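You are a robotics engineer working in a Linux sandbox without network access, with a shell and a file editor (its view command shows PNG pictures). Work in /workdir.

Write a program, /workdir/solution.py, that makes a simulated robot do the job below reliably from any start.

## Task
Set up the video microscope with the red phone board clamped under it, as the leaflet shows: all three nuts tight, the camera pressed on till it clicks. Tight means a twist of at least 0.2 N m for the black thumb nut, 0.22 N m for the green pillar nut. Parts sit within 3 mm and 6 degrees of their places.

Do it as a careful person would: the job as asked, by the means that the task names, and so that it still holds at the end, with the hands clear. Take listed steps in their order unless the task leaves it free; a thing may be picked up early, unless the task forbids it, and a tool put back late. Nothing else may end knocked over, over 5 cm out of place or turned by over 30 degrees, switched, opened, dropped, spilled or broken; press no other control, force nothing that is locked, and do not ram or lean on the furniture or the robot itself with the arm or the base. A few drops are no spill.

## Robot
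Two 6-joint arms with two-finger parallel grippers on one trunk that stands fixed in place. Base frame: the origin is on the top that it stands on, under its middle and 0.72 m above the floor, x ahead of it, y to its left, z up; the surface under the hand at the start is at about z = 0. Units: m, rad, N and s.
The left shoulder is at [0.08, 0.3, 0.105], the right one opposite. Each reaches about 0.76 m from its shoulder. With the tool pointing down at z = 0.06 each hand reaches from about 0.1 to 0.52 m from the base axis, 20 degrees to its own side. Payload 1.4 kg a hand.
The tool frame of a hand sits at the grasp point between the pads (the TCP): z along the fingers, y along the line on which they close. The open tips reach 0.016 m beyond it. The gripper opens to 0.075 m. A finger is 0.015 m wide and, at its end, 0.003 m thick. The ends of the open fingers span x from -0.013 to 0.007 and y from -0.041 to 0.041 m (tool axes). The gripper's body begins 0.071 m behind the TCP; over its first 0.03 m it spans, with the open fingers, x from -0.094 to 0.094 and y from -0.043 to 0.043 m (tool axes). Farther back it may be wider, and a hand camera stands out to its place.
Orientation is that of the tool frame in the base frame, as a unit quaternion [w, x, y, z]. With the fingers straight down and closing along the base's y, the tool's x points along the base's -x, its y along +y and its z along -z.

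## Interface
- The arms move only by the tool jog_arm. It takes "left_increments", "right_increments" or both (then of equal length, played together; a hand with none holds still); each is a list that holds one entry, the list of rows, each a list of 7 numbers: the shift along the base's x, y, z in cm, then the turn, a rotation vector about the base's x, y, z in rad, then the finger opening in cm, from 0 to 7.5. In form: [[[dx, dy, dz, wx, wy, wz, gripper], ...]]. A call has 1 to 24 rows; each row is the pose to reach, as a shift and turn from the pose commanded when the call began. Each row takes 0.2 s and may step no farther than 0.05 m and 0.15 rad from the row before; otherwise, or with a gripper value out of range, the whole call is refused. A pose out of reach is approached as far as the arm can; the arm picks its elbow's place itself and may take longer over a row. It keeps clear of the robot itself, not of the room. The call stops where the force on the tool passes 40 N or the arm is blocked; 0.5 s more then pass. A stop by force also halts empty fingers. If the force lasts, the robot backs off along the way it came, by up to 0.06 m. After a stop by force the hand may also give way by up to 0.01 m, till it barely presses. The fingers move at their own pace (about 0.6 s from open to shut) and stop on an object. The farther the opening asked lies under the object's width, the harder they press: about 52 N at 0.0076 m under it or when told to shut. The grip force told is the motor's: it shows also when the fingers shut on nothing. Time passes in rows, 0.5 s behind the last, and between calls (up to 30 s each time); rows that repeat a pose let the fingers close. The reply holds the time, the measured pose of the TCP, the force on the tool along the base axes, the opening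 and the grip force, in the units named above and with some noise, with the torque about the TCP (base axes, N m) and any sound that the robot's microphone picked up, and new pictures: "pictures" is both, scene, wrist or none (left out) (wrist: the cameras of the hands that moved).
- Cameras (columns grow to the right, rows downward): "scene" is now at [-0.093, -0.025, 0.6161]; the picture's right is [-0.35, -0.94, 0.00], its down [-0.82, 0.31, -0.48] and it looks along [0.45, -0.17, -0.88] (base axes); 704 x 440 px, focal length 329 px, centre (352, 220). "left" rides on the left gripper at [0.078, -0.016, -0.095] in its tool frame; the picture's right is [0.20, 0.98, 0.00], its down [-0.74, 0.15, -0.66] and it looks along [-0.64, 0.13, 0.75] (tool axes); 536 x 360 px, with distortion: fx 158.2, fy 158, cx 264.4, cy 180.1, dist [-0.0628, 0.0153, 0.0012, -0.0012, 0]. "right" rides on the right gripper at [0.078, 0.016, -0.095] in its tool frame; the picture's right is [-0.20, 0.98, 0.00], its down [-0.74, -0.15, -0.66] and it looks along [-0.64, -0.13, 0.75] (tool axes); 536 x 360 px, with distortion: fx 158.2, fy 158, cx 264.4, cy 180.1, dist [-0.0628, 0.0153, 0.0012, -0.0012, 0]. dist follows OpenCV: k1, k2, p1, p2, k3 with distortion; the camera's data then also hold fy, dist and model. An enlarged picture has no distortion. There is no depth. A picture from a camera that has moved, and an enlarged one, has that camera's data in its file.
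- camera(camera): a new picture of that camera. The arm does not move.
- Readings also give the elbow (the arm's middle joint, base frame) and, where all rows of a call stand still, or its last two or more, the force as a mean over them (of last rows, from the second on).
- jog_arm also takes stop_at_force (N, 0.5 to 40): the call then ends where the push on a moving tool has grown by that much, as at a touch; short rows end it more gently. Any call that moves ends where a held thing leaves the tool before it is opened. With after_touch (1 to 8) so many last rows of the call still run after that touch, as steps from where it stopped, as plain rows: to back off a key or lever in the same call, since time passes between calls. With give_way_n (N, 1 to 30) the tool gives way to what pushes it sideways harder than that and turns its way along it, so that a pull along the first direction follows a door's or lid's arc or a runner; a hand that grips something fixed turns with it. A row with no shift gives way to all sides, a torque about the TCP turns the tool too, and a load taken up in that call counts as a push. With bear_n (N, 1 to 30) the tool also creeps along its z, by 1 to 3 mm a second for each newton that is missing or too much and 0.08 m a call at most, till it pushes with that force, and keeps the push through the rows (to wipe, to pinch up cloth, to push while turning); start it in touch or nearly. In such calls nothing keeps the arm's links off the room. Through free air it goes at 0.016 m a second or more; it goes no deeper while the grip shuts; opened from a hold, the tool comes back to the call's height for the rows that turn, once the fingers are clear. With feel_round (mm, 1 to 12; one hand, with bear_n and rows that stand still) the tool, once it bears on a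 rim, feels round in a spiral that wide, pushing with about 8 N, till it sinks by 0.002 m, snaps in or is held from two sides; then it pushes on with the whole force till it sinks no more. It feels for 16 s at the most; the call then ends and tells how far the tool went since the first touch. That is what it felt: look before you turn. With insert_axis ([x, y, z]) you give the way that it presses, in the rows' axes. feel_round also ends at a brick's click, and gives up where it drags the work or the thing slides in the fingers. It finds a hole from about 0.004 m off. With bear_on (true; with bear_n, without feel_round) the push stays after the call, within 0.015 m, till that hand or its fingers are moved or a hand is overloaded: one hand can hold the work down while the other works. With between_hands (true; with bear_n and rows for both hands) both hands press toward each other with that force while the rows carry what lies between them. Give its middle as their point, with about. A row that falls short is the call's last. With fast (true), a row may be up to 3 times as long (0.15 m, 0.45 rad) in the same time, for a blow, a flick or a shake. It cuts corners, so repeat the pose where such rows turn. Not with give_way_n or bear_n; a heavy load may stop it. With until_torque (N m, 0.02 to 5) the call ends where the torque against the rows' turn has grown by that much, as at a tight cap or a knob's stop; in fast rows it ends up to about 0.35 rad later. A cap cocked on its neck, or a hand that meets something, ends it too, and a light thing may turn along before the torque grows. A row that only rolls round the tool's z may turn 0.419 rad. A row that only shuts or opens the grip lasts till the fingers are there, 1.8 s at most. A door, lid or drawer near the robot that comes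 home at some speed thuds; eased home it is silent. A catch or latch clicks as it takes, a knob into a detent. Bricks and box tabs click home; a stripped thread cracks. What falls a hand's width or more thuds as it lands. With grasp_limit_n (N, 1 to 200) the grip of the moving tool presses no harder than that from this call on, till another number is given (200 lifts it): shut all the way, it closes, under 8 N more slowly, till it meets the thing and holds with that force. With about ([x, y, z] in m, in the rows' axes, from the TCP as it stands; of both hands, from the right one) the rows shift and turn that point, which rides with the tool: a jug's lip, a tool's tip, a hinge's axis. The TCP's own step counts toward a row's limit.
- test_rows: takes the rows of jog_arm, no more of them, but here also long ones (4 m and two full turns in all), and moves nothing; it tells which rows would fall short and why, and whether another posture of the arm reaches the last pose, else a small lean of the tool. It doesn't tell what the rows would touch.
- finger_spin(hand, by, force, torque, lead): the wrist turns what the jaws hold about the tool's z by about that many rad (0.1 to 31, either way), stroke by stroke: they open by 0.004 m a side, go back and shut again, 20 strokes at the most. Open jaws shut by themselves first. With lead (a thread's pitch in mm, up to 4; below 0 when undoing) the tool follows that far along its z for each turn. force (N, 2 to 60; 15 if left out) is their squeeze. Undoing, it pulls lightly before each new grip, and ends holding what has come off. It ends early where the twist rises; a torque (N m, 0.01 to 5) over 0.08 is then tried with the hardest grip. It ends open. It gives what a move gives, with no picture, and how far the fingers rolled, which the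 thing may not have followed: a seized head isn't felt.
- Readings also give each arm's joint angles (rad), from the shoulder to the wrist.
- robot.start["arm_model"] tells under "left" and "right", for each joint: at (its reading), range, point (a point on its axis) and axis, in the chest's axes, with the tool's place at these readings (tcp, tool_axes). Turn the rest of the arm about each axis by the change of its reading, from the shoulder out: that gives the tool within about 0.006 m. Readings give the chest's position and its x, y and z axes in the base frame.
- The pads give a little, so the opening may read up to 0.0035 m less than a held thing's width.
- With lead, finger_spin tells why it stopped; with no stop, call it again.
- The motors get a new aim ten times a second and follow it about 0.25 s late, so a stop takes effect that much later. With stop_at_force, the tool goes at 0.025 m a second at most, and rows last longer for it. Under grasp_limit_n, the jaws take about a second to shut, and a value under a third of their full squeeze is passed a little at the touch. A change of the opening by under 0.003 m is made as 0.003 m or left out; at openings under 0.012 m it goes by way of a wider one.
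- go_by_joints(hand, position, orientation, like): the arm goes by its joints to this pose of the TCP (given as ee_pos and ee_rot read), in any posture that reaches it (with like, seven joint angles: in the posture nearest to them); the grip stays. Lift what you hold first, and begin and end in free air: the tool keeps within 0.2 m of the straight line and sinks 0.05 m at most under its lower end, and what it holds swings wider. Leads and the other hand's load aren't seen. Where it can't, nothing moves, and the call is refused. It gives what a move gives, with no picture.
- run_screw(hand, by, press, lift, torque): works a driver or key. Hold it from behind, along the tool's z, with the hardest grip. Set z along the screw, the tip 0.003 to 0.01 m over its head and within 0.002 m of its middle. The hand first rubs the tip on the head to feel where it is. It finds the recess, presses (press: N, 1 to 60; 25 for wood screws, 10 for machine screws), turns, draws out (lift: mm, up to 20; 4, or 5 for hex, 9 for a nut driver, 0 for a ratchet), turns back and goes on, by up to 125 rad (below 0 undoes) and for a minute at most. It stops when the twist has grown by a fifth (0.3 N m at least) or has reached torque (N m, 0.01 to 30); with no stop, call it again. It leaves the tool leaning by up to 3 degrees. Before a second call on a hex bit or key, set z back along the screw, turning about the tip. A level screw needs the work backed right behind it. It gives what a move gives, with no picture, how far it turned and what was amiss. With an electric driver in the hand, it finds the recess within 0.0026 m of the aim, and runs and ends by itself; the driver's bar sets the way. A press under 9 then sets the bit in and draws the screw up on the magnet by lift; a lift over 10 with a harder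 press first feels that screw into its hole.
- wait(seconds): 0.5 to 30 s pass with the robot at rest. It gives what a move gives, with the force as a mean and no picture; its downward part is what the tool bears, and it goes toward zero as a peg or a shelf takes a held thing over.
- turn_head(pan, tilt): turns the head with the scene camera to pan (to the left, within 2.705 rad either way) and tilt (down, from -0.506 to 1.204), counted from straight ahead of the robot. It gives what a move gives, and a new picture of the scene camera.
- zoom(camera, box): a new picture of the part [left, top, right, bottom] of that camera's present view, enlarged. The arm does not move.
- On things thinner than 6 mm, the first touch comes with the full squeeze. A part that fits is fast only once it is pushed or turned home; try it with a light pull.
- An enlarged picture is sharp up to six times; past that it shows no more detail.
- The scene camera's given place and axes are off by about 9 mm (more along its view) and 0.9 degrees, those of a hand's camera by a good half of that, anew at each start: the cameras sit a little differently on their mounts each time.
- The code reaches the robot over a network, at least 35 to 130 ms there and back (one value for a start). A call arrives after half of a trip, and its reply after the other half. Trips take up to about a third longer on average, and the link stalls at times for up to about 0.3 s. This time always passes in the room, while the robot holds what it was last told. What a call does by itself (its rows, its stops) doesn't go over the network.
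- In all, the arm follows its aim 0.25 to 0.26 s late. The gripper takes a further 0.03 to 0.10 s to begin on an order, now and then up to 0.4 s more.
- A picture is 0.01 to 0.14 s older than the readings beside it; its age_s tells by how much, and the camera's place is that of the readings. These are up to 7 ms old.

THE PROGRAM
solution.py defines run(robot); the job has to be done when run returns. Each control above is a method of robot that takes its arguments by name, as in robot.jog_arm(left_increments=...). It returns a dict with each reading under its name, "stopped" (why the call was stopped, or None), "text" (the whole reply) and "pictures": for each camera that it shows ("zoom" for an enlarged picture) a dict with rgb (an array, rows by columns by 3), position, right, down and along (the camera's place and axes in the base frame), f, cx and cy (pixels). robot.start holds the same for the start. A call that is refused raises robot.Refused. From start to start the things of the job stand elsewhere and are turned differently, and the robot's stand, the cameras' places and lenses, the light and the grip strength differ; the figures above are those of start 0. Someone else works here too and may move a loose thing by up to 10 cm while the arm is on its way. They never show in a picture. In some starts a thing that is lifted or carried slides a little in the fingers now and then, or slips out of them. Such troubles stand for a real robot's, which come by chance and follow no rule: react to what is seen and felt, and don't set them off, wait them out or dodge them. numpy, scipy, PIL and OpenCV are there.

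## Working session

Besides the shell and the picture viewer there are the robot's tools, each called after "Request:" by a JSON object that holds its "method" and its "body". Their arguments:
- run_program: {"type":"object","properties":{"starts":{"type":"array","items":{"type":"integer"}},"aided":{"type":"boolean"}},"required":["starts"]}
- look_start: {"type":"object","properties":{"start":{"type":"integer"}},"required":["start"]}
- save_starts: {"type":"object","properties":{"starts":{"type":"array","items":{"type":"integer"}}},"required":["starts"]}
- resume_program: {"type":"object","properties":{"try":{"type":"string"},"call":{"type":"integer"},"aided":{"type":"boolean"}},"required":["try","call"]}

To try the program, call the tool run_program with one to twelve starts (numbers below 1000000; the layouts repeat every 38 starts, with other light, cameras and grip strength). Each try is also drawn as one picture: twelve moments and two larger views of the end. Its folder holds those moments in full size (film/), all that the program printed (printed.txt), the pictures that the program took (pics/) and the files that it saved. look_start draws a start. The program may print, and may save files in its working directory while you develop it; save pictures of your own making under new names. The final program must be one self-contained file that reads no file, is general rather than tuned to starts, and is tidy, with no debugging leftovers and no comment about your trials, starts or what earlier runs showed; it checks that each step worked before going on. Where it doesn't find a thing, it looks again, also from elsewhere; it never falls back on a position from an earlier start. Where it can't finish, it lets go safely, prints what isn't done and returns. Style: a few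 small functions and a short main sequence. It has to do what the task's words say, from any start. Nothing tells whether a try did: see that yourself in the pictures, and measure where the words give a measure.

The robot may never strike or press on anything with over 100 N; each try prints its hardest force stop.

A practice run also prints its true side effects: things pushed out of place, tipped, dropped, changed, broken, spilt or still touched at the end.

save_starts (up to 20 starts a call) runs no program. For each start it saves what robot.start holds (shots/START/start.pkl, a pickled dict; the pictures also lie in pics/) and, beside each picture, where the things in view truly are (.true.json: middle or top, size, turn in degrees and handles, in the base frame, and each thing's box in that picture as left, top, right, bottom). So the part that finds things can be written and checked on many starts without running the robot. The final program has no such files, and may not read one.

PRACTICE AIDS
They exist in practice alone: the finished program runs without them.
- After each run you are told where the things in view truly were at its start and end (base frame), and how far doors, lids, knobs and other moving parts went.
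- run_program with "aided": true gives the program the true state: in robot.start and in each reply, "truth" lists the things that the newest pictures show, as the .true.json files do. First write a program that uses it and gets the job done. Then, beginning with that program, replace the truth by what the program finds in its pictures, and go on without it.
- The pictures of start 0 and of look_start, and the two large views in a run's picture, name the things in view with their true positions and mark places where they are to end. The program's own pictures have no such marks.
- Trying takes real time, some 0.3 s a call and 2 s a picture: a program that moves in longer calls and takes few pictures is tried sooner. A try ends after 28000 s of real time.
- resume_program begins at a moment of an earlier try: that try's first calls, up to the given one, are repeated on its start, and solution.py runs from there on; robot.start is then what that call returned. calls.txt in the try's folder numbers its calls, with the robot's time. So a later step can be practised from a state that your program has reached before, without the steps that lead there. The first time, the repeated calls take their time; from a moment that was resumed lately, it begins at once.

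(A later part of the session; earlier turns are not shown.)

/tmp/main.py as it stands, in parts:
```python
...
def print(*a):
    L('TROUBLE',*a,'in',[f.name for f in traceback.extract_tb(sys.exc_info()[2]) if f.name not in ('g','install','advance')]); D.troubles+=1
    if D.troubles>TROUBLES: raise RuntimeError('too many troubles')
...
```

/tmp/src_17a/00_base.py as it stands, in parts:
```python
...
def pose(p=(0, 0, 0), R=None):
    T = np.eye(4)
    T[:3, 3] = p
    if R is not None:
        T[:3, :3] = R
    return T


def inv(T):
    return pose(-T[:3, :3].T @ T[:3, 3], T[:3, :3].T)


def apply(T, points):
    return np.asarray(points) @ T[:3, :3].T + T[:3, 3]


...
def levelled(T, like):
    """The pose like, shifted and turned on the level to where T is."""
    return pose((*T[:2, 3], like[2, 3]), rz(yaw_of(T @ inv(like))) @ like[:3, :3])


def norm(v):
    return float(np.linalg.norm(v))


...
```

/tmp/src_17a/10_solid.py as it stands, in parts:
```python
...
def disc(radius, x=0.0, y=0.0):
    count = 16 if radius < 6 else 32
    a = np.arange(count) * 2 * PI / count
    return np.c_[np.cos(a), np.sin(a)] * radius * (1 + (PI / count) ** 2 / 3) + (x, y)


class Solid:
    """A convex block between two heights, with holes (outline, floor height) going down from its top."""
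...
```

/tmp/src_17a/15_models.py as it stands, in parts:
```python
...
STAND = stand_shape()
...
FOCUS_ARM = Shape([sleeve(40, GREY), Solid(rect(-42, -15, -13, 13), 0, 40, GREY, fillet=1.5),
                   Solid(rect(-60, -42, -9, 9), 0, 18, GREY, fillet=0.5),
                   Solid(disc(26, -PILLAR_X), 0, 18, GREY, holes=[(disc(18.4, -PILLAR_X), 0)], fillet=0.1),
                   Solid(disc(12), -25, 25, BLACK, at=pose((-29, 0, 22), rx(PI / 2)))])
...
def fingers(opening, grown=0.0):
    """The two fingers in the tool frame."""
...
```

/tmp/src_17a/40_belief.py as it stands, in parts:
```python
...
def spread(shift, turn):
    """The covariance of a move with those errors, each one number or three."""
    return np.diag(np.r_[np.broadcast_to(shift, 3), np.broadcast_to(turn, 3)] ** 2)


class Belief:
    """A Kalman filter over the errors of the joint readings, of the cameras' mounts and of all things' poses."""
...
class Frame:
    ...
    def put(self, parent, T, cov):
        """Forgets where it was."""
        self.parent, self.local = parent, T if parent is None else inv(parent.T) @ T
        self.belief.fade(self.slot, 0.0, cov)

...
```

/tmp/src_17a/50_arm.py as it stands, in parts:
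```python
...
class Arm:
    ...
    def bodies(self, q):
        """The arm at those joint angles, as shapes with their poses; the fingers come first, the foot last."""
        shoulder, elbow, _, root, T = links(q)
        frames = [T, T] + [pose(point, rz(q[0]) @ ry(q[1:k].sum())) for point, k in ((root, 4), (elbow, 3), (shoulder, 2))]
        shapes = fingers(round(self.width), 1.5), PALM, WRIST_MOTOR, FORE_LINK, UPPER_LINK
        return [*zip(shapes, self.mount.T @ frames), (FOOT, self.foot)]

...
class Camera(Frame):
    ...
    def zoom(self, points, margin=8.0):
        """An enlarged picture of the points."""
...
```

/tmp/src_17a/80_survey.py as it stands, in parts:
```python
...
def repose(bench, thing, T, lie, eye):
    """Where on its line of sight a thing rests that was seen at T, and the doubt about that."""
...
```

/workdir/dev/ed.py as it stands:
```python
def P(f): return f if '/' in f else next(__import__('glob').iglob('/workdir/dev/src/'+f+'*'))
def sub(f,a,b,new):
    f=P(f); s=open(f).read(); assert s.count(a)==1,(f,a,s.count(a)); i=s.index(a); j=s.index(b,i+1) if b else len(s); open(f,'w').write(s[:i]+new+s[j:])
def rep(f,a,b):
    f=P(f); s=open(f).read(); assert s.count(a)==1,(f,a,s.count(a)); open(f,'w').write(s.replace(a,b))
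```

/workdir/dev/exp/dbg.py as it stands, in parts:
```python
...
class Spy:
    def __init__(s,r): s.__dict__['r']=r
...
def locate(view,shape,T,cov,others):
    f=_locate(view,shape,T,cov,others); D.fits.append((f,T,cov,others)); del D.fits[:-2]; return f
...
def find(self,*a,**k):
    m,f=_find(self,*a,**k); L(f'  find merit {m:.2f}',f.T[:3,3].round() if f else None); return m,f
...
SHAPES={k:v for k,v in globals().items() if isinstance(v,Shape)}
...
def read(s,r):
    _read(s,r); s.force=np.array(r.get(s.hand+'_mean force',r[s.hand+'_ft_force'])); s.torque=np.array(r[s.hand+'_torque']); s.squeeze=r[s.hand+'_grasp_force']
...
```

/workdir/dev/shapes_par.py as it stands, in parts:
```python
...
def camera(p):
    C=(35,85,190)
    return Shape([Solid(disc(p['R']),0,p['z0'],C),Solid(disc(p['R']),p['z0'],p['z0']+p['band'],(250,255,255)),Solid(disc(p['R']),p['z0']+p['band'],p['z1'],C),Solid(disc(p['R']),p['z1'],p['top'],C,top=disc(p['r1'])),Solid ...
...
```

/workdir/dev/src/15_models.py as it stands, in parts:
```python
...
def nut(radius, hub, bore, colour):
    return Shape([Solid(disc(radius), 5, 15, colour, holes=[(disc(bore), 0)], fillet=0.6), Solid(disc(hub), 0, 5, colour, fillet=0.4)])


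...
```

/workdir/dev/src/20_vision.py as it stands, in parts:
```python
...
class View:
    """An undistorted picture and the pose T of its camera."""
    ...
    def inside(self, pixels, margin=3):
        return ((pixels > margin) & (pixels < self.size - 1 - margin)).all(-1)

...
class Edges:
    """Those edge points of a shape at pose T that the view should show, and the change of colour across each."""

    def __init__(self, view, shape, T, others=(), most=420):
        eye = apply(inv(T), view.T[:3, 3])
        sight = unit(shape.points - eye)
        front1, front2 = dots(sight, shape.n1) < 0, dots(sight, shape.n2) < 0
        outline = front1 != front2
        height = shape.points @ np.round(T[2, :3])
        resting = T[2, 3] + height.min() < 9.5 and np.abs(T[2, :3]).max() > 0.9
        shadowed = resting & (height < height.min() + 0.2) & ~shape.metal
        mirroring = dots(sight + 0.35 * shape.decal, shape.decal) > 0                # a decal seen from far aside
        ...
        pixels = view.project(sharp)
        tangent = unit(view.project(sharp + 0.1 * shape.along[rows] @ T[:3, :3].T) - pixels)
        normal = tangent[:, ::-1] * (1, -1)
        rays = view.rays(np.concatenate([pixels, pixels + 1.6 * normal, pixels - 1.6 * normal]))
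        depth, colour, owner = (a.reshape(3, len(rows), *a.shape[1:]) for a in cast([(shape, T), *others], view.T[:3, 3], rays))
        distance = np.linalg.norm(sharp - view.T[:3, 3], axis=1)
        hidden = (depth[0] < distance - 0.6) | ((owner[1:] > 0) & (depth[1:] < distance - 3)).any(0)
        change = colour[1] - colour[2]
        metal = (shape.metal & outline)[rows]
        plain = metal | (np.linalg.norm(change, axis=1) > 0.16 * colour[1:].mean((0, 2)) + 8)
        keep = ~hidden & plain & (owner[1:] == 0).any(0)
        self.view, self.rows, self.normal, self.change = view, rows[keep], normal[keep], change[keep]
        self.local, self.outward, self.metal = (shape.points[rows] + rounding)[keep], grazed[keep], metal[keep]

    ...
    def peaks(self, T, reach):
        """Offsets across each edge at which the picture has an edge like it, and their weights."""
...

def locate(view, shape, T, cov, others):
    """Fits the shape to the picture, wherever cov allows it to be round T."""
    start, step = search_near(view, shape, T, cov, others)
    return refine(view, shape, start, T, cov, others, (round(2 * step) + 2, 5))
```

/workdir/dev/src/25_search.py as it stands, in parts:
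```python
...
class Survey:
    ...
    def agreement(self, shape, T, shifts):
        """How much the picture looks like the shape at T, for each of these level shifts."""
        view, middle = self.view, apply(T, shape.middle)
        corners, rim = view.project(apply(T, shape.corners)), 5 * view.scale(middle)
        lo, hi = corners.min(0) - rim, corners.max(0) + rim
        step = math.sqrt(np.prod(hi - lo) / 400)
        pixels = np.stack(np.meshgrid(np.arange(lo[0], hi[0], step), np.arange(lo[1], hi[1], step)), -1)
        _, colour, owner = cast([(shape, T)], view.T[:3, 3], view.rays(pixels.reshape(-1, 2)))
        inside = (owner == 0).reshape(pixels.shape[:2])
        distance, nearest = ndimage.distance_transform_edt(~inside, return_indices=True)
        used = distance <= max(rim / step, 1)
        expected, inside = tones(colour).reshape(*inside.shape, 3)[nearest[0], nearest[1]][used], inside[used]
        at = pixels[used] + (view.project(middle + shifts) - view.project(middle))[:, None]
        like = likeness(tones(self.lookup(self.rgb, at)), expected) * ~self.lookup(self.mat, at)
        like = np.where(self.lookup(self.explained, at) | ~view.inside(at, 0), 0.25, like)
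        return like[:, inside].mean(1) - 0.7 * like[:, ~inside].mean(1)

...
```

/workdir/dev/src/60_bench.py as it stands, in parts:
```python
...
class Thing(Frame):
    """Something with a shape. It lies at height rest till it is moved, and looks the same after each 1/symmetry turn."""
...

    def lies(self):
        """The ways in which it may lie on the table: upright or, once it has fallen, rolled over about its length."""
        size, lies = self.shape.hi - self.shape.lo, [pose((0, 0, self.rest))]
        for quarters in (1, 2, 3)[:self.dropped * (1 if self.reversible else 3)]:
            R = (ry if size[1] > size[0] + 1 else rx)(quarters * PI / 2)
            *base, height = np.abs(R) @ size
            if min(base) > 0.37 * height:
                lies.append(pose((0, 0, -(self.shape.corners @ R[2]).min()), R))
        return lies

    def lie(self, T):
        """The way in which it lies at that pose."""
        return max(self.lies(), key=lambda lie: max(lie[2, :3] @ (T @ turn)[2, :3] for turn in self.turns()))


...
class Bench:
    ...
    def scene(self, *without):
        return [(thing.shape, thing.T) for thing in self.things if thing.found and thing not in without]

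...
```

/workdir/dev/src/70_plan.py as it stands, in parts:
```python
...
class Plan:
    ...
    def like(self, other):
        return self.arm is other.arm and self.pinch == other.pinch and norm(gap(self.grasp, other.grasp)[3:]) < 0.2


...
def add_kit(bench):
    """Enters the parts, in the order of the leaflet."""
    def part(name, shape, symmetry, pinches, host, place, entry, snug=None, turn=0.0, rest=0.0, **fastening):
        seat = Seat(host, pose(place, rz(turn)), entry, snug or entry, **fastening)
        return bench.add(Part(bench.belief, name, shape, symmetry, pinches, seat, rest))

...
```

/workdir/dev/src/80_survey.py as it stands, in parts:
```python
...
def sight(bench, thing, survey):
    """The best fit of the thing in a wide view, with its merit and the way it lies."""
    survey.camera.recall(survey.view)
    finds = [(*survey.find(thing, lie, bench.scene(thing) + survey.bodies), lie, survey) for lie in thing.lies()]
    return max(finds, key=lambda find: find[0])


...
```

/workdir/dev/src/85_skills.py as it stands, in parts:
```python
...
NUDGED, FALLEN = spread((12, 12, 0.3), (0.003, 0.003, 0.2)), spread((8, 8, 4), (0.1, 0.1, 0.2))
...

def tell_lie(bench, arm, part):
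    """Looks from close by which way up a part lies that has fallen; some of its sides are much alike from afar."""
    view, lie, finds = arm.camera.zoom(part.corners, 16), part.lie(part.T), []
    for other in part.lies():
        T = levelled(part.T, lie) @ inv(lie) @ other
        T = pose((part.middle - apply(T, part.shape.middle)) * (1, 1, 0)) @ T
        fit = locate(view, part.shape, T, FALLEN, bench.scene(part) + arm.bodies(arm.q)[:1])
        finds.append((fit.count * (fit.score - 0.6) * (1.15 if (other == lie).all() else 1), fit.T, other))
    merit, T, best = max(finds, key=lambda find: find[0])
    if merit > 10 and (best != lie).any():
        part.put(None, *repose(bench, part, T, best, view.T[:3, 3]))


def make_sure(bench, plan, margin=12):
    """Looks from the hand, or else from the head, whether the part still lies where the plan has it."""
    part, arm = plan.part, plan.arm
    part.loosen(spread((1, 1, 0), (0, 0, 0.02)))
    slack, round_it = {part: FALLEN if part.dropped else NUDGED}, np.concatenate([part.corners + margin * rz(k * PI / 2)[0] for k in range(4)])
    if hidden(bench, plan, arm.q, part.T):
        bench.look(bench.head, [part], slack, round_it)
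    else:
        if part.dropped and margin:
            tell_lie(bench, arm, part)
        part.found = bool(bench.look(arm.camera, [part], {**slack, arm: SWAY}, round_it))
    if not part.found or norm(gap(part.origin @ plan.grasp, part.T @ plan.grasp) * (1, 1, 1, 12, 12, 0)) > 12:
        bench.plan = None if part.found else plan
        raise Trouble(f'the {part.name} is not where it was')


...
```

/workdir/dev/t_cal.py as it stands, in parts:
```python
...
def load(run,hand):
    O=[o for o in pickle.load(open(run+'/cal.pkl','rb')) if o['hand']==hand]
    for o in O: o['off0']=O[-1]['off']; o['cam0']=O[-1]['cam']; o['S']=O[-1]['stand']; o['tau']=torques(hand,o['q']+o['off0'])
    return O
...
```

```bash
cd /workdir; grep -h "LIE" runs/051_*/dbg.txt | wc -l; python3 - <<'E'
import pickle,glob,collections
c=collections.Counter()
for f in sorted(glob.glob('runs/051_*/lie.pkl')):
    with open(f,'rb') as fo:
        while True:
            try: r=pickle.load(fo)
            except EOFError: break
            import numpy as np
            t=min(r['truth'],key=lambda t:np.linalg.norm(1000*np.array(t['centre'])-r['T'][:3,3]),default=None)
            c[r['name'].replace('left ','').replace('right ',''),t and t['tilt']]+=1
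print(sorted(c.items(),key=str))
E
sed -n 1,128p dev/src/10*
```

```text
186
[(('blue camera', 0), 11), (('blue camera', 180), 3), (('blue camera', 90), 17), (('blue camera', None), 4), (('focus arm', 0), 5), (('focus arm', 63), 2), (('focus arm', 90), 5), (('gold clamp', 0), 1), (('gold clamp', 180), 1), (('gold clamp', 90), 2), (('green nut', 0), 3), (('green nut', 180), 2), (('green nut', 90), 6), (('long spacer', 0), 3), (('long spacer', 180), 1), (('long spacer', 90), 4), (('monitor bracket', 0), 8), (('monitor bracket', 180), 7), (('monitor bracket', 90), 10), (('monitor bracket', None), 5), (('orange spacer', 0), 1), (('orange spacer', 90), 1), (('teal cradle', 0), 15), (('teal cradle', 161), 2), (('teal cradle', 180), 3), (('teal cradle', None), 2), (('thumb nut', 0), 14), (('thumb nut', 180), 6), (('thumb nut', 90), 34), (('thumb nut', None), 2), (('zoom lens', 0), 3), (('zoom lens', 90), 3)]
# ---------------------------------------------------------------- solids

def rect(x0, x1, y0, y1, radius=0.0):
    """A rectangle's outline, anticlockwise, with corners of that radius."""
    x0, x1 = sorted((x0, x1))
    y0, y1 = sorted((y0, y1))
    arc = np.linspace(0, PI / 2, 5 if radius > 3 else 4 if radius else 1)
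    corners = (x1 - radius, y1 - radius), (x0 + radius, y1 - radius), (x0 + radius, y0 + radius), (x1 - radius, y0 + radius)
    return np.array([(x + radius * math.cos(a + k * PI / 2), y + radius * math.sin(a + k * PI / 2))
                     for k, (x, y) in enumerate(corners) for a in arc])


def square(side, radius=0.0, x=0.0):
    return rect(x - side / 2, x + side / 2, -side / 2, side / 2, radius)


def disc(radius, x=0.0, y=0.0):
    count = 16 if radius < 6 else 32
    a = np.arange(count) * 2 * PI / count
    return np.c_[np.cos(a), np.sin(a)] * radius * (1 + (PI / count) ** 2 / 3) + (x, y)


class Solid:
    """A convex block between two heights, with holes (outline, floor height) going down from its top."""

    def __init__(self, outline, z0, z1, colour, top=None, holes=(), fillet=0.0, at=None, edges=True, metal=False):
        self.at = np.eye(4) if at is None else at
        self.colour, self.fillet, self.metal, self.rims = np.array(colour, float), fillet, metal, []
        self.decal = self.at[:3, 2] * (z1 - z0 < 0.3)
        self.corners, self.planes = self.block(outline, outline if top is None else top, z0, z1, 1)
        self.holes = [self.block(hole, hole, floor, z1, -1, floor <= z0)[1] for hole, floor in holes]
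        self.middle = (self.corners.max(0) + self.corners.min(0)) / 2
        self.radius = np.linalg.norm(self.corners - self.middle, axis=1).max()
        if not edges:
            self.rims = []

    def block(self, lower, upper, z0, z1, sign, through=True):
        """Corners and planes of the block (sign 1) or of a hole (-1); its edges are added to self.rims."""
        lo, hi = (apply(self.at, np.c_[outline, np.full(len(outline), z)]) for outline, z in ((lower, z0), (upper, z1)))
        lo_next, hi_next = np.roll(lo, -1, 0), np.roll(hi, -1, 0)
        sides = unit(np.cross(hi_next - lo, hi - lo_next))
        up = np.tile(self.at[:3, 2], (len(lo), 1))
        self.rims.append((hi, hi_next, up, sign * sides))
        if through:
            self.rims.append((lo, lo_next, -up, sign * sides))
        if sign > 0:
            self.rims.append((lo, hi, sides, np.roll(sides, 1, 0)))
        normals = np.r_[sides, up[:1], -up[:1]]
        extra = 0.01 * (sign < 0)
        return np.r_[lo, hi], (normals, np.r_[dots(sides, lo + hi_next) / 2, up[0] @ hi[0] + extra, extra - up[0] @ lo[0]])

    def hit(self, origin, rays):
        """Depth, surface normal and whether that is inside a hole, for rays from one origin."""
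        def span(planes):
            normals, offsets = planes
            slope = rays @ normals.T
            t = (offsets - normals @ origin) / np.where(np.abs(slope) < 1e-9, 1e-9, slope)
            enter, leave = np.where(slope < 0, t, -np.inf), np.where(slope >= 0, t, np.inf)
            return enter.max(1), leave.min(1), normals[enter.argmax(1)], normals[leave.argmin(1)]

        near, far, normal, _ = span(self.planes)
        inner = np.zeros(len(rays), bool)
        for hole in self.holes:
            enter, leave, _, wall = span(hole)
            inside = (enter <= near) & (near < leave)
            near, normal, inner = np.where(inside, leave, near), np.where(inside[:, None], -wall, normal), inner | inside
        return np.where((near < far) & (near > 0), near, np.inf), normal, inner


class Shape:
    """A thing made of solids, with points spread along all their edges."""

    def __init__(self, solids, spacing=1.2):
        self.solids = solids
        self.corners = np.concatenate([s.corners for s in solids])
        self.lo, self.hi = self.corners.min(0), self.corners.max(0)
        self.middle, self.radius = (self.lo + self.hi) / 2, norm(self.hi - self.lo) / 2
        self.centres, self.radii = np.array([s.middle for s in solids]), np.array([s.radius for s in solids])
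        self.normals, self.offsets = (np.concatenate(column) for column in zip(*[s.planes for s in solids]))
        self.starts = np.cumsum([0] + [len(s.planes[1]) for s in solids[:-1]])
        rims = [(*rim, *(np.array([trait] * len(rim[0])) for trait in (s.fillet, s.metal, s.decal))) for s in solids for rim in s.rims]
        if rims:
            a, b, n1, n2, fillet, metal, decal = (np.concatenate(column) for column in zip(*rims))
            length = np.linalg.norm(b - a, axis=1)
            count = np.clip(length / spacing + 0.637, 1, 80).astype(int)
            edge = np.repeat(np.arange(len(a)), count)
            share = (np.arange(len(edge)) - np.repeat(np.cumsum(count) - count, count) + 0.5) / count[edge]
            self.points = a[edge] + (b - a)[edge] * share[:, None]
            self.along, self.n1, self.n2 = unit(b - a)[edge], n1[edge], n2[edge]
            self.fillet, self.metal, self.decal, self.length = fillet[edge], metal[edge], decal[edge], (length / count)[edge]
            self.sketch = self.points[::len(self.points) // 70 + 1]

    def distance(self, points):
        """How far the points are from it at least; its holes count as filled."""
        return np.maximum.reduceat(points @ self.normals.T - self.offsets, self.starts, axis=1).min(1)


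class Zone:
    """All within a radius of the stretch from a to b, which lies along an axis."""

    def __init__(self, a, b, radius):
        self.ends, self.radius, self.lo, self.hi = (a, b), radius, np.subtract(a, radius), np.add(b, radius)

    def distance(self, points):
        return np.linalg.norm(points - np.clip(points, *self.ends), axis=1) - self.radius


TABLE_COLOUR = np.array([134.0, 158.0, 149.0])


def cast(scene, origin, rays):
    """Depth, rough colour and index in the scene (a list of (shape, pose); -1 is the table) that the rays meet."""
    depth, colour = np.full(len(rays), np.inf), np.tile(TABLE_COLOUR, (len(rays), 1))
    owner = np.full(len(rays), -1)
    for index, (shape, T) in enumerate(scene):
        o, d = (origin - T[:3, 3]) @ T[:3, :3], rays @ T[:3, :3]
        toward = shape.centres - o
        near = (d @ toward.T) ** 2 > dots(toward, toward) - shape.radii ** 2
        for k in np.flatnonzero(near.any(0)):
            rows = np.flatnonzero(near[:, k])
            t, normal, inner = shape.solids[k].hit(o, d[rows])
            first = t < depth[rows]
            shade = (0.58 + 0.42 * (normal[first] @ T[2, :3])) * np.where(inner[first], 0.6, 1)
            rows = rows[first]
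            depth[rows], colour[rows], owner[rows] = t[first], shape.solids[k].colour * shade[:, None], index
    return depth, colour, owner
```

```bash
cd /workdir; cat > dev/t_tell.py <<'E'
import sys,glob
exec(open('/workdir/dev/ck.py').read())
class P: pass
KIT={}
def kit():
    class B:
        belief=Belief(); things=[]
        def add(s,t): s.things.append(t); return t
    b=B(); b.stand=Thing(b.belief,'stand',STAND); add_kit(b); return {t.name:t for t in b.things}
KIT=kit()
def records(pat='runs/05[1-9]_*/lie.pkl'):
    for f in sorted(glob.glob(pat)):
        with open(f,'rb') as fo:
            while True:
                try: o=pickle.load(fo)
                except EOFError: break
                C=o['C']; o['view']=View(dict(rgb=cv2.imdecode(o['jpg'],1),f=o['f'],cx=o['centre'][0]+.5,cy=o['centre'][1]+.5,position=C[:3,3]/1000,right=C[:3,0],down=C[:3,1],along=C[:3,2]))
                o['others']=[(SHAPES[n] if isinstance(n,str) else fingers(round(n[1]),n[2]),U) for n,U in o['others'] if isinstance(n,str) or 0<=n[1]<80]
                p=KIT[o['name']]; m=apply(o['T'],p.shape.middle)
                t=min(o['truth'],key=lambda t:norm(1000*np.array(t['centre'])-m),default=None)
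                o['tilt']=t and t['tilt']; o['off']=t and norm(1000*np.array(t['centre'])-m); o['id']=f.split('/')[1][9:]+':'+str(o['call']); o['part']=p; p.dropped=True; p.rest=0
                yield o
E
cat > /tmp/m1.py <<'E'
exec(open('/workdir/dev/t_tell.py').read())
R=list(records()); ims=[]
for nm,tl,n in (('cradle',0,4),('cradle',180,2),('thumb',0,3),('thumb',180,3),('bracket',0,3),('bracket',180,3),('thumb',90,6)):
    rs=[o for o in R if nm in o['name'] and o['tilt']==tl]
    for o in rs[::max(len(rs)//n,1)][:n]:
        im=cv2.resize(np.clip(255*(o['view'].rgb/255)**.7,0,255).astype('u1')[:,:,::-1],(300,200)); cv2.putText(im,f"{o['id']} {tl}",(3,14),0,.5,(0,0,255),1); ims.append(im)
cv2.imwrite('m.png',np.vstack([np.hstack(ims[k:k+6]) for k in range(0,24,6)]))
E
python3 /tmp/m1.py
```

```text
(no output)
```

View /workdir/m.png

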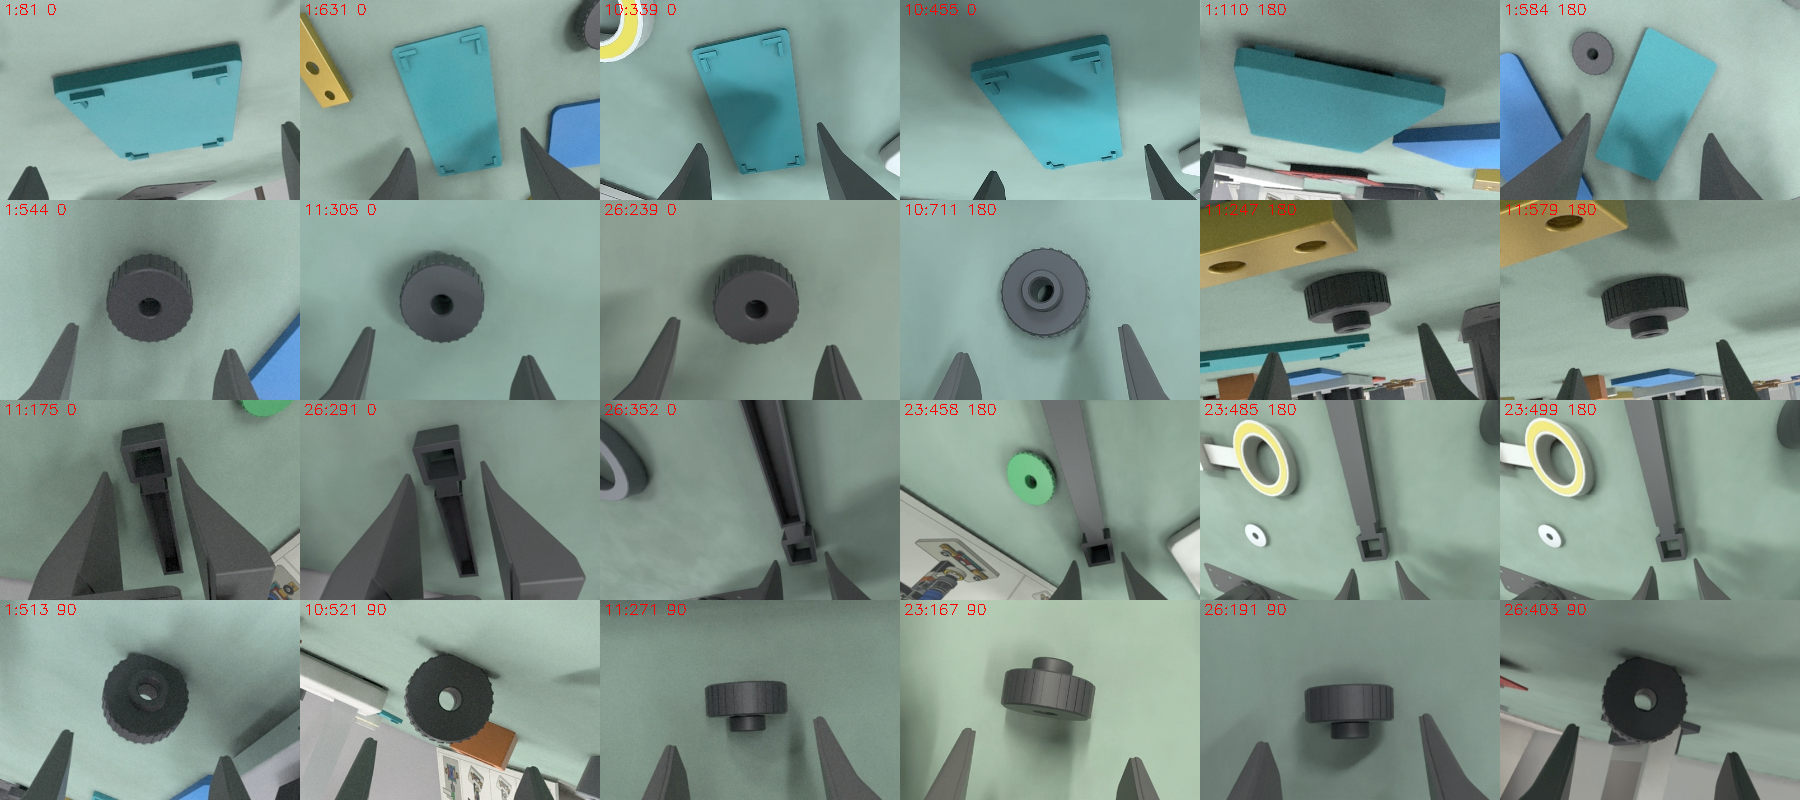

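```bash
cd /workdir; cp -r dev/src /tmp/src_18a; cat > /tmp/e1.py <<'E'
exec(open('/workdir/dev/ed.py').read())
rep('20',"def __init__(self, view, shape, T, others=(), most=420):","def __init__(self, view, shape, T, others=(), most=420, faint=False):")
rep('20',"        metal = (shape.metal & outline)[rows]\n","        metal = (shape.metal & outline)[rows] | faint\n")
rep('15',"Solid(disc(hub), 0, 5, colour, fillet=0.4)])","Solid(disc(hub), 0, 5, colour, holes=[(disc(bore), 0)], fillet=0.4)])")
E
python3 /tmp/e1.py
cat > /tmp/t2.py <<'E'
exec(open('/workdir/dev/t_tell.py').read())
import time
out=[]
for o in records():
    p,view=o['part'],o['view']; lie=p.lie(o['T']); m=apply(o['T'],p.shape.middle); hs=[]
    for other in p.lies():
        T=levelled(o['T'],lie)@inv(lie)@other; T=pose((m-apply(T,p.shape.middle))*(1,1,0))@T
        fit=locate(view,p.shape,T,FALLEN,o['others']); hs.append((np.round(other[2,:3]).astype(int),fit.T,fit.score,fit.count,(other==lie).all()))
    out.append(hs)
pickle.dump(out,open('/tmp/hs.pkl','wb'))
E
time OMP_NUM_THREADS=1 python3 /tmp/t2.py; grep -n "def levelled" -A8 dev/src/00*
```

```text
91:def levelled(T, like):
92-    """The pose like, shifted and turned on the level to where T is."""
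93-    return pose((*T[:2, 3], like[2, 3]), rz(yaw_of(T @ inv(like))) @ like[:3, :3])
94-
95-
96-def norm(v):
97-    return float(np.linalg.norm(v))
98-
99-
real	1m14.981s
user	1m8.414s
sys	0m3.280s
```

```bash
cd /workdir; cat > /tmp/t3.py <<'E'
exec(open('/workdir/dev/t_tell.py').read())
H=pickle.load(open('/tmp/hs.pkl','rb'))
def evidence(view,shape,T,others,thr):
    e=Edges(view,shape,T,others,most=2000,faint=True)
    if len(e.local)<6: return 0
    _,off,w=e.peaks(T,5); s=np.minimum((w*np.exp(-0.5*(off/2.0)**2)).max(1)/thr[1],1)
    return (s-thr[0]).sum()
cls=lambda u: 0 if u[2]>.7 else 180 if u[2]<-.7 else 90
R=list(records())
for thr in [(.5,.3),(.6,.3),(.6,.15),(.7,.15),(.7,.08)]:
    bad=[];thin=0
    for o,hs in zip(R,H):
        if o['tilt'] is None or o['off']>25 or o['part'].reversible: continue
        want=min((0,90,180),key=lambda c:abs(c-o['tilt']))
        ev=[evidence(o['view'],o['part'].shape,h[1],o['others'],thr) for h in hs]
        good=max(e for e,h in zip(ev,hs) if cls(h[0])==want); wrong=max([e for e,h in zip(ev,hs) if cls(h[0])!=want])
        if good<wrong: bad.append(f"{o['id']} {o['name'][-7:]} {o['tilt']} {good:.0f}<{wrong:.0f}")
        elif good<1.15*wrong: thin+=1
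    print(thr,len(bad),thin,bad)
bad=[]
for o,hs in zip(R,H):
    if o['tilt'] is None or o['off']>25 or o['part'].reversible: continue
    want=min((0,90,180),key=lambda c:abs(c-o['tilt'])); ev=[h[3]*(h[2]-.6) for h in hs]
    good=max(e for e,h in zip(ev,hs) if cls(h[0])==want); wrong=max([e for e,h in zip(ev,hs) if cls(h[0])!=want])
    if good<wrong: bad.append(f"{o['id']} {o['name'][-7:]} {o['tilt']} {good:.0f}<{wrong:.0f}")
print('old',len(bad),bad)
E
time OMP_NUM_THREADS=1 python3 /tmp/t3.py
```

```text
(0.5, 0.3) 6 2 ['1:392 cus arm 63 -14<9', '23:388 cus arm 63 -13<64', '23:478 bracket 180 16<108', '23:485 bracket 180 91<134', '23:499 bracket 180 94<138', '23:525 bracket 180 109<126']
(0.6, 0.3) 5 2 ['1:392 cus arm 63 -60<-28', '23:388 cus arm 63 -25<34', '23:478 bracket 180 -11<79', '23:485 bracket 180 67<98', '23:499 bracket 180 69<103']
(0.6, 0.15) 6 3 ['1:392 cus arm 63 9<23', '23:388 cus arm 63 -13<52', '23:478 bracket 180 8<90', '23:485 bracket 180 70<108', '23:499 bracket 180 74<112', '23:525 bracket 180 87<104']
(0.7, 0.15) 6 2 ['1:392 cus arm 63 -37<-14', '23:388 cus arm 63 -26<23', '23:478 bracket 180 -18<60', '23:485 bracket 180 46<71', '23:499 bracket 180 50<77', '23:525 bracket 180 60<61']
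(0.7, 0.08) 11 5 ['1:110  cradle 180 32<40', '1:392 cus arm 63 21<33', '1:544 umb nut 0 37<40', '11:175 bracket 0 133<135', '23:388 cus arm 63 -14<31', '23:478 bracket 180 -7<64', '23:485 bracket 180 50<79', '23:499 bracket 180 56<82', '23:525 bracket 180 64<69', '7:425 umb nut 0 38<42', '7:492  camera 180 104<110']
old 6 ['1:138  cradle 0 81<83', '1:392 cus arm 63 -155<-121', '1:631  cradle 0 77<79', '23:478 bracket 180 -68<33', '23:492 bracket 180 11<58', '25:438 umb nut 90 -9<-3']
real	0m23.502s
user	0m22.722s
sys	0m0.590s
```

```bash
cd /workdir; cat > /tmp/m2.py <<'E'
exec(open('/workdir/dev/t_tell.py').read())
H=pickle.load(open('/tmp/hs.pkl','rb')); ims=[]
for o,hs in zip(records(),H):
    if o['id'] in sys.argv[1:]:
        print(o['id'],o['T'][2,:3].round(2),[(h[0],round(h[2],2),h[3]) for h in hs])
        for h in (hs[0],hs[2] if 'brack' in o['name'] else max(hs[1:],key=lambda h:h[4])):
            im=np.clip(255*(o['view'].rgb/255)**.7,0,255).astype('u1')[:,:,::-1].copy()
            e=Edges(o['view'],o['part'].shape,h[1],o['others'],most=2000,faint=True); px,off,w=e.peaks(h[1],5); s=(w*np.exp(-.5*(off/2)**2)).max(1)
            for u,g in zip(px,s): cv2.circle(im,(int(u[0]+.5),int(u[1]+.5)),1,(0,255,0) if g>.2 else (0,0,255),-1)
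            cv2.putText(im,f"{o['id']} {h[0]}",(3,14),0,.5,(0,0,255),1); ims.append(cv2.resize(im,(450,300)))
cv2.imwrite('m.png',np.vstack([np.hstack(ims[k:k+4]) for k in range(0,len(ims),4)]))
E
python3 /tmp/m2.py 23:478 23:485 23:388 1:392
```

```text
1:392 [-0.08  0.89  0.44] [(array([0, 0, 1]), 0.22, 316), (array([0, 1, 0]), 0.18, 368), (array([ 0,  0, -1]), 0.17, 407), (array([ 0, -1,  0]), 0.12, 410)]
23:388 [-0.09 -0.9   0.43] [(array([0, 0, 1]), 0.17, 332), (array([0, 1, 0]), 0.18, 407), (array([ 0,  0, -1]), 0.35, 259), (array([ 0, -1,  0]), 0.17, 104)]
23:478 [-0.  0. -1.] [(array([0, 0, 1]), 0.5, 376), (array([-1,  0,  0]), 0.79, 136), (array([ 0,  0, -1]), 0.3, 232), (array([1, 0, 0]), 0.8, 161)]
23:485 [ 0.98  0.02 -0.2 ] [(array([0, 0, 1]), 0.31, 313), (array([-1,  0,  0]), 0.77, 221), (array([ 0,  0, -1]), 0.93, 206), (array([1, 0, 0]), 0.75, 264)]
```

View /workdir/m.png

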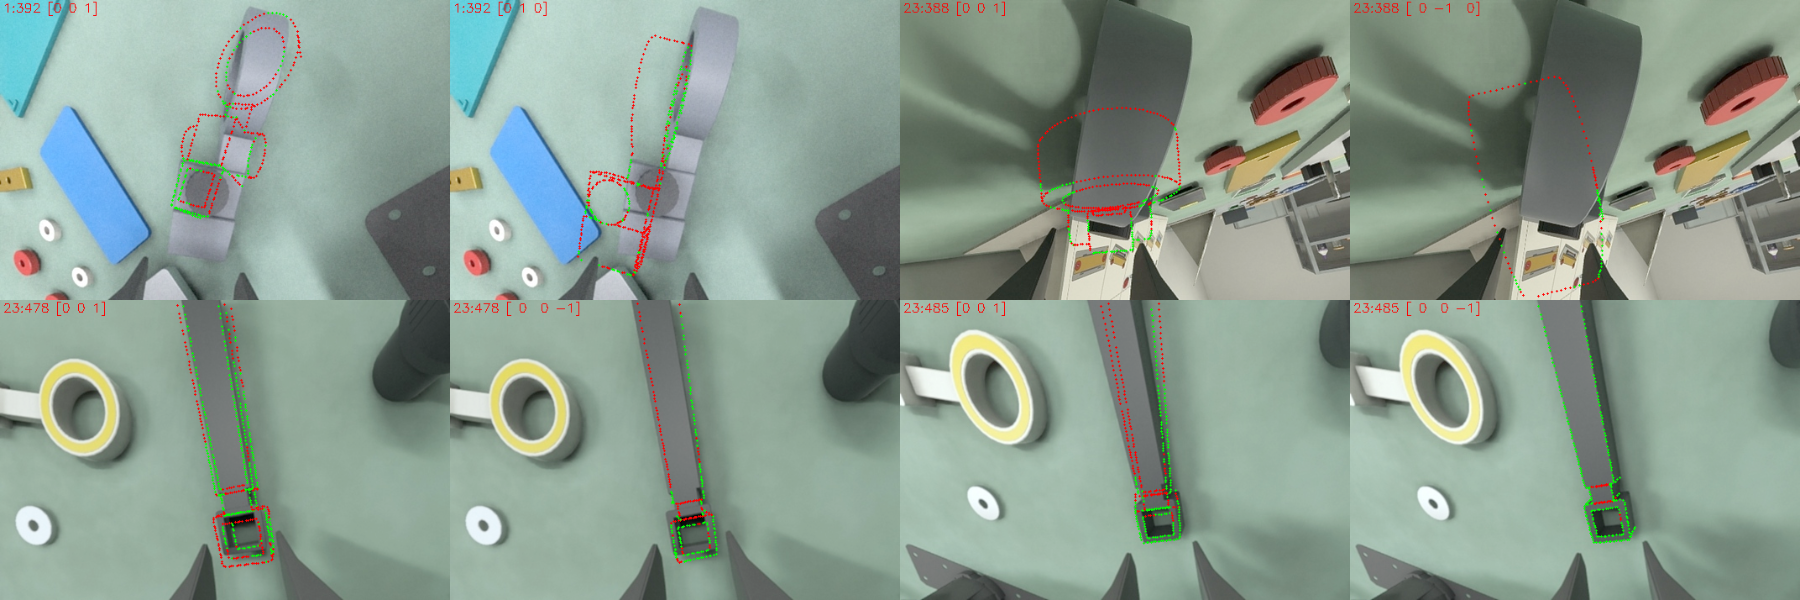

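```bash
cd /workdir; cat > /tmp/e2.py <<'E'
exec(open('/workdir/dev/ed.py').read())
sub('85',"def tell_lie(bench, arm, part):","def make_sure(",'''def likeliest_lie(view, part, others):
    """The evidence, pose and lie that suit a close view of a fallen part best. Each way up is fitted roughly, and again where the best one lies."""
    best = 0, part.T, part.lie(part.T)
    for doubt in (FALLEN, FALLEN / 9):
        _, seen, was = best
        for lie in part.lies():
            T = seen if (lie == was).all() else levelled(seen, was) @ inv(was) @ lie
            T = pose((apply(seen, part.shape.middle) - apply(T, part.shape.middle)) * (1, 1, 0)) @ T
            T = locate(view, part.shape, T, doubt, others).T
            best = max(best, (evidence(view, part.shape, T, others), T, lie), key=lambda find: find[0])
    return best


def tell_lie(bench, arm, part):
    """Looks from close by which way up a part lies that has fallen; some of its sides are much alike from afar."""
    view = arm.camera.zoom(part.corners, 16)
    merit, T, lie = likeliest_lie(view, part, bench.scene(part) + arm.bodies(arm.q)[:1])
    if merit > 15 and (lie != part.lie(part.T)).any():
        part.put(None, *repose(bench, part, T, lie, view.T[:3, 3]))


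''')
rep('20',"def locate(view, shape, T, cov, others):",'''
def evidence(view, shape, T, others):
    """How many bits of edge in the picture the shape at T explains, faint ones too, less those that it lacks."""
    edges = Edges(view, shape, T, others, 2000, faint=True)
    if len(edges.local) < 6:
        return 0
    pixels, offset, weight = edges.peaks(T, 5)
    weight = weight * np.exp(-offset ** 2 / 8)
    found = weight.max(1) > 0.17
    spots = (pixels + edges.normal * np.take_along_axis(offset, weight.argmax(1)[:, None], 1))[found]
    return (1 / np.maximum(np.clip(1 - cdist(spots, spots) / 4, 0, 1).sum(1), 1)).sum() - 0.8 * (~found).sum()


def locate(view, shape, T, cov, others):''')
E
python3 /tmp/e2.py; cat > /tmp/t4.py <<'E'
exec(open('/workdir/dev/t_tell.py').read())
cls=lambda u: 0 if u[2]>.7 else 180 if u[2]<-.7 else 90
half=int(sys.argv[1]); _e=evidence; LOG=[]
def evidence(v,s,T,o): e=_e(v,s,T,o); LOG.append((cls(T[2,:3]),e)); return e
n=0
for k,o in enumerate(records()):
    if k%2!=half or o['tilt'] is None or o['off']>25 or o['part'].reversible: continue
    p=o['part']; p.put(None,o['T'],spread(0,0)); LOG.clear(); n+=1
    m,T,lie=likeliest_lie(o['view'],p,o['others']); want=min((0,90,180),key=lambda c:abs(c-o['tilt']))
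    good=max([e for c,e in LOG if c==want],default=-99); wrong=max([e for c,e in LOG if c!=want],default=-99)
    if good<max(1.12*wrong,15): print(o['id'],o['name'],o['tilt'],'had',cls(o['T'][2,:3]),f'{good:.0f} vs {wrong:.0f}','WRONG' if good<wrong else '')
print(n)
E
export OMP_NUM_THREADS=1; time (python3 /tmp/t4.py 0 > /tmp/o0 & python3 /tmp/t4.py 1 > /tmp/o1; wait); cat /tmp/o0 /tmp/o1
```

```text
23:478 monitor bracket 180 had 180 138 vs 171 WRONG
23:525 monitor bracket 180 had 90 148 vs 151 WRONG
76
23:485 monitor bracket 180 had 90 134 vs 131 
23:499 monitor bracket 180 had 90 134 vs 154 WRONG
26:301 monitor bracket 0 had 0 189 vs 189 
78
real	0m57.525s
user	1m48.625s
sys	0m4.071s
```

```bash
cd /workdir; cat > /tmp/e3.py <<'E'
exec(open('/workdir/dev/ed.py').read())
rep('20',"        metal = (shape.metal & outline)[rows] | faint\n","        metal = change.any(1) | (np.abs(np.diff(depth[1:].clip(max=1e4), axis=0)[0]) > 2) if faint else (shape.metal & outline)[rows]\n")
E
python3 /tmp/e3.py; export OMP_NUM_THREADS=1; time (python3 /tmp/t4.py 0 > /tmp/o0 & python3 /tmp/t4.py 1 > /tmp/o1; wait); cat /tmp/o0 /tmp/o1
```

```text
23:478 monitor bracket 180 had 180 160 vs 177 WRONG
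23:525 monitor bracket 180 had 90 165 vs 165 
76
23:499 monitor bracket 180 had 90 157 vs 154 
26:301 monitor bracket 0 had 0 189 vs 188 
78
real	0m54.037s
user	1m42.423s
sys	0m3.928s
```

```bash
cd /workdir; cat > /tmp/e4.py <<'E'
exec(open('/workdir/dev/ed.py').read())
rep('85',"    best = 0, part.T, part.lie(part.T)\n","    believed = part.lie(part.T)\n    best = 0, part.T, believed\n")
rep('85',"            best = max(best, (evidence(view, part.shape, T, others), T, lie), key=lambda find: find[0])\n",
"            merit = evidence(view, part.shape, T, others) * (1.12 if (lie == believed).all() else 1)\n            best = max(best, (merit, T, lie), key=lambda find: find[0])\n")
rep('25',"        return like[:, inside].mean(1) - 0.7 * like[:, ~inside].mean(1)","        return like @ np.where(inside, 1 / max(inside.sum(), 1), -0.7 / max((~inside).sum(), 1))")
rep('60',"    def lies(self):\n","    def lies(self, rolls=(1, 2, 3)):\n")
rep('60',"for quarters in (1, 2, 3)[:self.dropped","for quarters in rolls[:self.dropped")
rep('80',"    finds = [(*survey.find(thing, lie, bench.scene(thing) + survey.bodies), lie, survey) for lie in thing.lies()]\n",
"    on_knob = thing.lies((0.7, 3.3))[1:] if thing.shape is FOCUS_ARM else []\n    finds = [(*survey.find(thing, lie, bench.scene(thing) + survey.bodies), lie, survey) for lie in thing.lies() + on_knob]\n")
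E
python3 /tmp/e4.py; ls runs/051_start11 | grep -v jpg | head -20; ls runs/051_start11/film; sed -n '/^\[324/,/^\[360/p' runs/051_start11/dbg.txt | cut -c1-180 | head -50
```

```text
calls.txt
dbg.txt
film
film.png
lie.pkl
obs.pkl
pics
printed.txt
solution.py
views.pkl
00_0s.png
01_130s.png
02_450s.png
03_702s.png
04_879s.png
05_1086s.png
06_1120s.png
07_1302s.png
08_1531s.png
09_1686s.png
10_1747s.png
11_1801s.png
[324 796s] UPSET teal cradle [-0.  0. -1.] left pinch 2 tilt -30 drop 0 sweep 0 cost 12.3 lean 90 [ 280. -190.]
[326 808s]   grip (69,) width 69.0 squeeze 0.1
[329 815s] see#74 l teal cradle: ok sc 0.81 n 230 moved (-4.1 1.0 -0.8 | 0.7 0.7 -0.4) sd (2.8 2.4 1.4 | 0.5 0.6 1.3) px/mm 2.1
[330 818s]   settle l 1 calls, miss (0.1 1.1 0.7 | 0.0 -0.1 0.1) F [-0.5  0.6  0.1] sag 
[331 818s] see#75 l teal cradle: ok sc 0.78 n 278 moved (0.1 -0.1 0.3 | 0.3 0.2 0.1) sd (1.2 1.2 0.6 | 0.4 0.4 1.2) px/mm 2.5
[332 821s]   settle l 1 calls, miss (-0.4 0.2 0.4 | 0.1 -0.0 -0.0) F [ 1.9 -0.5 -0.6] sag 
[333 824s]   grip (0, 6) width 55.0 squeeze 6.1
[335 826s] see#76 l teal cradle: ok sc 0.55 n 208 moved (-0.5 0.1 -0.3 | -0.7 -0.5 -0.2) sd (0.6 0.5 1.2 | 0.7 0.9 0.4) px/mm 2.5
[336 826s] see#77 s teal cradle: ok sc 0.86 n 198 moved (-1.8 -0.8 -1.8 | -0.8 0.6 0.5) sd (1.4 1.3 1.1 | 0.4 0.5 0.6) px/mm 3.1
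[336 826s] in hand (-0.5 -0.2 0.5 | 0.3 -0.8 0.3)
[339 836s] see#78 l teal cradle: ok sc 0.72 n 202 moved (-0.1 0.4 -0.3 | -0.3 -0.1 -0.2) sd (0.4 0.3 0.2 | 0.3 0.3 0.3) px/mm 2.5
[341 841s]   settle l 2 calls, miss (-0.5 0.1 -1.6 | 0.4 -0.1 0.1) F [-0.2 -0.6 -0.3] sag [ 0. -1. -6. -4. -0.  2.]
[344 845s] MOVED teal board cradle [ 242. -143.   57.] [-0.001, 0.114]
[344 845s]   grip (69,) width 68.6 squeeze 0.3
[345 848s] MOVED teal board cradle [ 206. -117.   33.] [-0.002, 0.067]
[345 848s] SEARCH teal cradle
[347 848s]   find merit 0.05 [ 429. -256.    5.]
[347 848s]   find merit 0.01 [ 414. -246.   25.]
[353 862s]   find merit 0.33 [ 216. -118.   -4.]
[353 862s]   find merit 0.23 [ 215. -120.    5.]
[362 870s]   find merit 0.29 [ 214. -126.    8.]
[362 870s]   find merit 0.24 [ 208. -117.   18.]
[372 879s]   find merit 0.36 [ 213. -118.    6.]
[372 879s]   find merit 0.25 [ 204. -114.   27.]
[379 897s]   find merit 0.07 [ 214. -117.   -6.]
[379 897s]   find merit 0.12 [ 199. -146.    8.]
[387 919s]   find merit 0.24 [ 221. -123.   -3.]
[387 919s]   find merit 0.25 [ 206. -112.   24.]
[389 930s]   grip (75.0,) width 74.9 squeeze 0.0
[392 935s]   find merit 0.25 [ 196. -114.    6.]
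[392 935s]   find merit 0.28 [ 196. -113.   13.]
[395 948s]   grip (75.0,) width 74.9 squeeze 0.1
[399 955s]   find merit 0.02 [  27. -551.   -4.]
[399 955s]   find merit 0.03 [  35. -555.   -0.]
[402 964s]   find merit 0.19 [ 201. -172.   -3.]
[402 964s]   find merit 0.22 [ 202. -169.    5.]
[407 981s]   find merit 0.03 [-90. -21. -20.]
[407 981s]   find merit 0.03 [-105.  -31.    2.]
[411 998s]   find merit 0.03 [582. 716. -16.]
[411 998s]   find merit 0.06 [581. 714.  -7.]
[414 1007s]   find merit 0.07 [253. 448.  11.]
[414 1007s]   find merit 0.08 [253. 448.  15.]
[418 1021s]   find merit 0.03 [ 544. -136.    2.]
[418 1021s]   find merit 0.03 [ 546. -107.    6.]
[422 1036s]   find merit 0.01 [ 568. -111.    2.]
[422 1036s]   find merit 0.04 [ 562. -120.    8.]
[427 1054s]   find merit 0.16 [ 193. -154.    1.]
[427 1054s]   find merit 0.16 [ 193. -173.   -7.]
[432 1072s]   find merit 0.00 None
[432 1072s]   find merit 0.00 None
```

```bash
cd /workdir; sed -n 1,60p dev/t_fast.py | cut -c1-220; ls dev/cache | tr '\n' ' '
```

```text
# fast dry runs (no routes): t_fast.py SEED JITTER N...   JITTER 0 = the layout as it is
import sys; A=sys.argv[1:]; sys.argv=['x']
exec(open('/workdir/dev/t_plan.py').read())
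import builtins
def shuffle(b,rng,size):
    for p in b.parts:
        if p.rest or not p.found: continue
        for _ in range(30):
            T=pose(p.middle*(1,1,0)+rng.normal(0,size,3)*(1,1,0),rz(rng.uniform(0,2*PI)))@pose(-p.shape.middle*(1,1,0)); P=apply(T,p.shape.points); c=apply(T,p.shape.middle)
            if c[0]>90 and min(norm(c[:2]-a.foot[:2,3]) for a in b.arms)<630 and b.clutter.distance(P).min()>15 and min(s.distance(apply(inv(U),P)).min() for s,U in b.scene(p)+[(FOOT,a.foot) for a in b.arms]+[MAST])>18:
                p.put(None,T,spread(.3,.003)); break
def teleport():
    global attend
    def swing(s,arm,q): arm.reading=arm.aim=q-arm.offset; arm.sag=np.zeros(6)
    def travel(s,arm,q,opening=None):
        s.park(arm.other); swing(s,arm,q)
        if opening: arm.grip(opening)
    Bench.swing,Bench.travel=swing,travel; attend=lambda b,p:None
def make(seed,jit,n):
    b,parts=state(n); rng=np.random.default_rng([seed,int(n)])
    for a in b.arms: a.errors[:6]=rng.normal(0,1.3,6)*JOINT_ERROR[0]; a.reading=a.aim=PARKED-a.offset
    if jit: shuffle(b,rng,jit)
    return b,parts
if A:
    for n in A[2:]: state(n)
    dry(); teleport(); ONLY=eval(os.environ.get('ONLY','range(16)'))
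    for n in A[2:]:
        b,parts=make(int(A[0]),float(A[1]),n); OUT=[]; t0=time.time(); D.rows=0
        for k,p in enumerate(parts):
            try:
                if k not in ONLY: raise Trouble('')
                if not p.found: OUT.append(key_of(p)+' unknown'); raise Trouble('')
                at=f'{p.middle[:2].round()} {math.degrees(yaw_of(p.T)):.0f}'; install(b,p)
            except (Trouble,Hopeless) as t:
                if str(t): OUT.append('!!'+str(t)+at)
                p.put(p.seat.host,p.seat.T,spread(.3,.003)); p.seated=p.found=True; [setattr(a,'held',None) for a in b.arms]
        out=[o for k,o in enumerate(OUT) if o not in OUT[max(k-2,0):k]]
        builtins.print(A[0],A[1],n,b.stand.T[:2,3].round(),f'{time.time()-t0:.0f}s {len(OUT)}:',', '.join(o for o in out if os.environ.get('ALL') or re.search(r'[!+[]|VIA| c|k-?\d|t-[3-9]|t70',o)),flush=True)
0.z 1.z 10.z 11.z 12.z 13.z 14.z 15.z 2.z 20.z 21.z 22.z 23.z 24.z 25.z 26.z 27.z 28.z 3.z 4.z 5.z 6.z 7.z 8.z 9.z 
```

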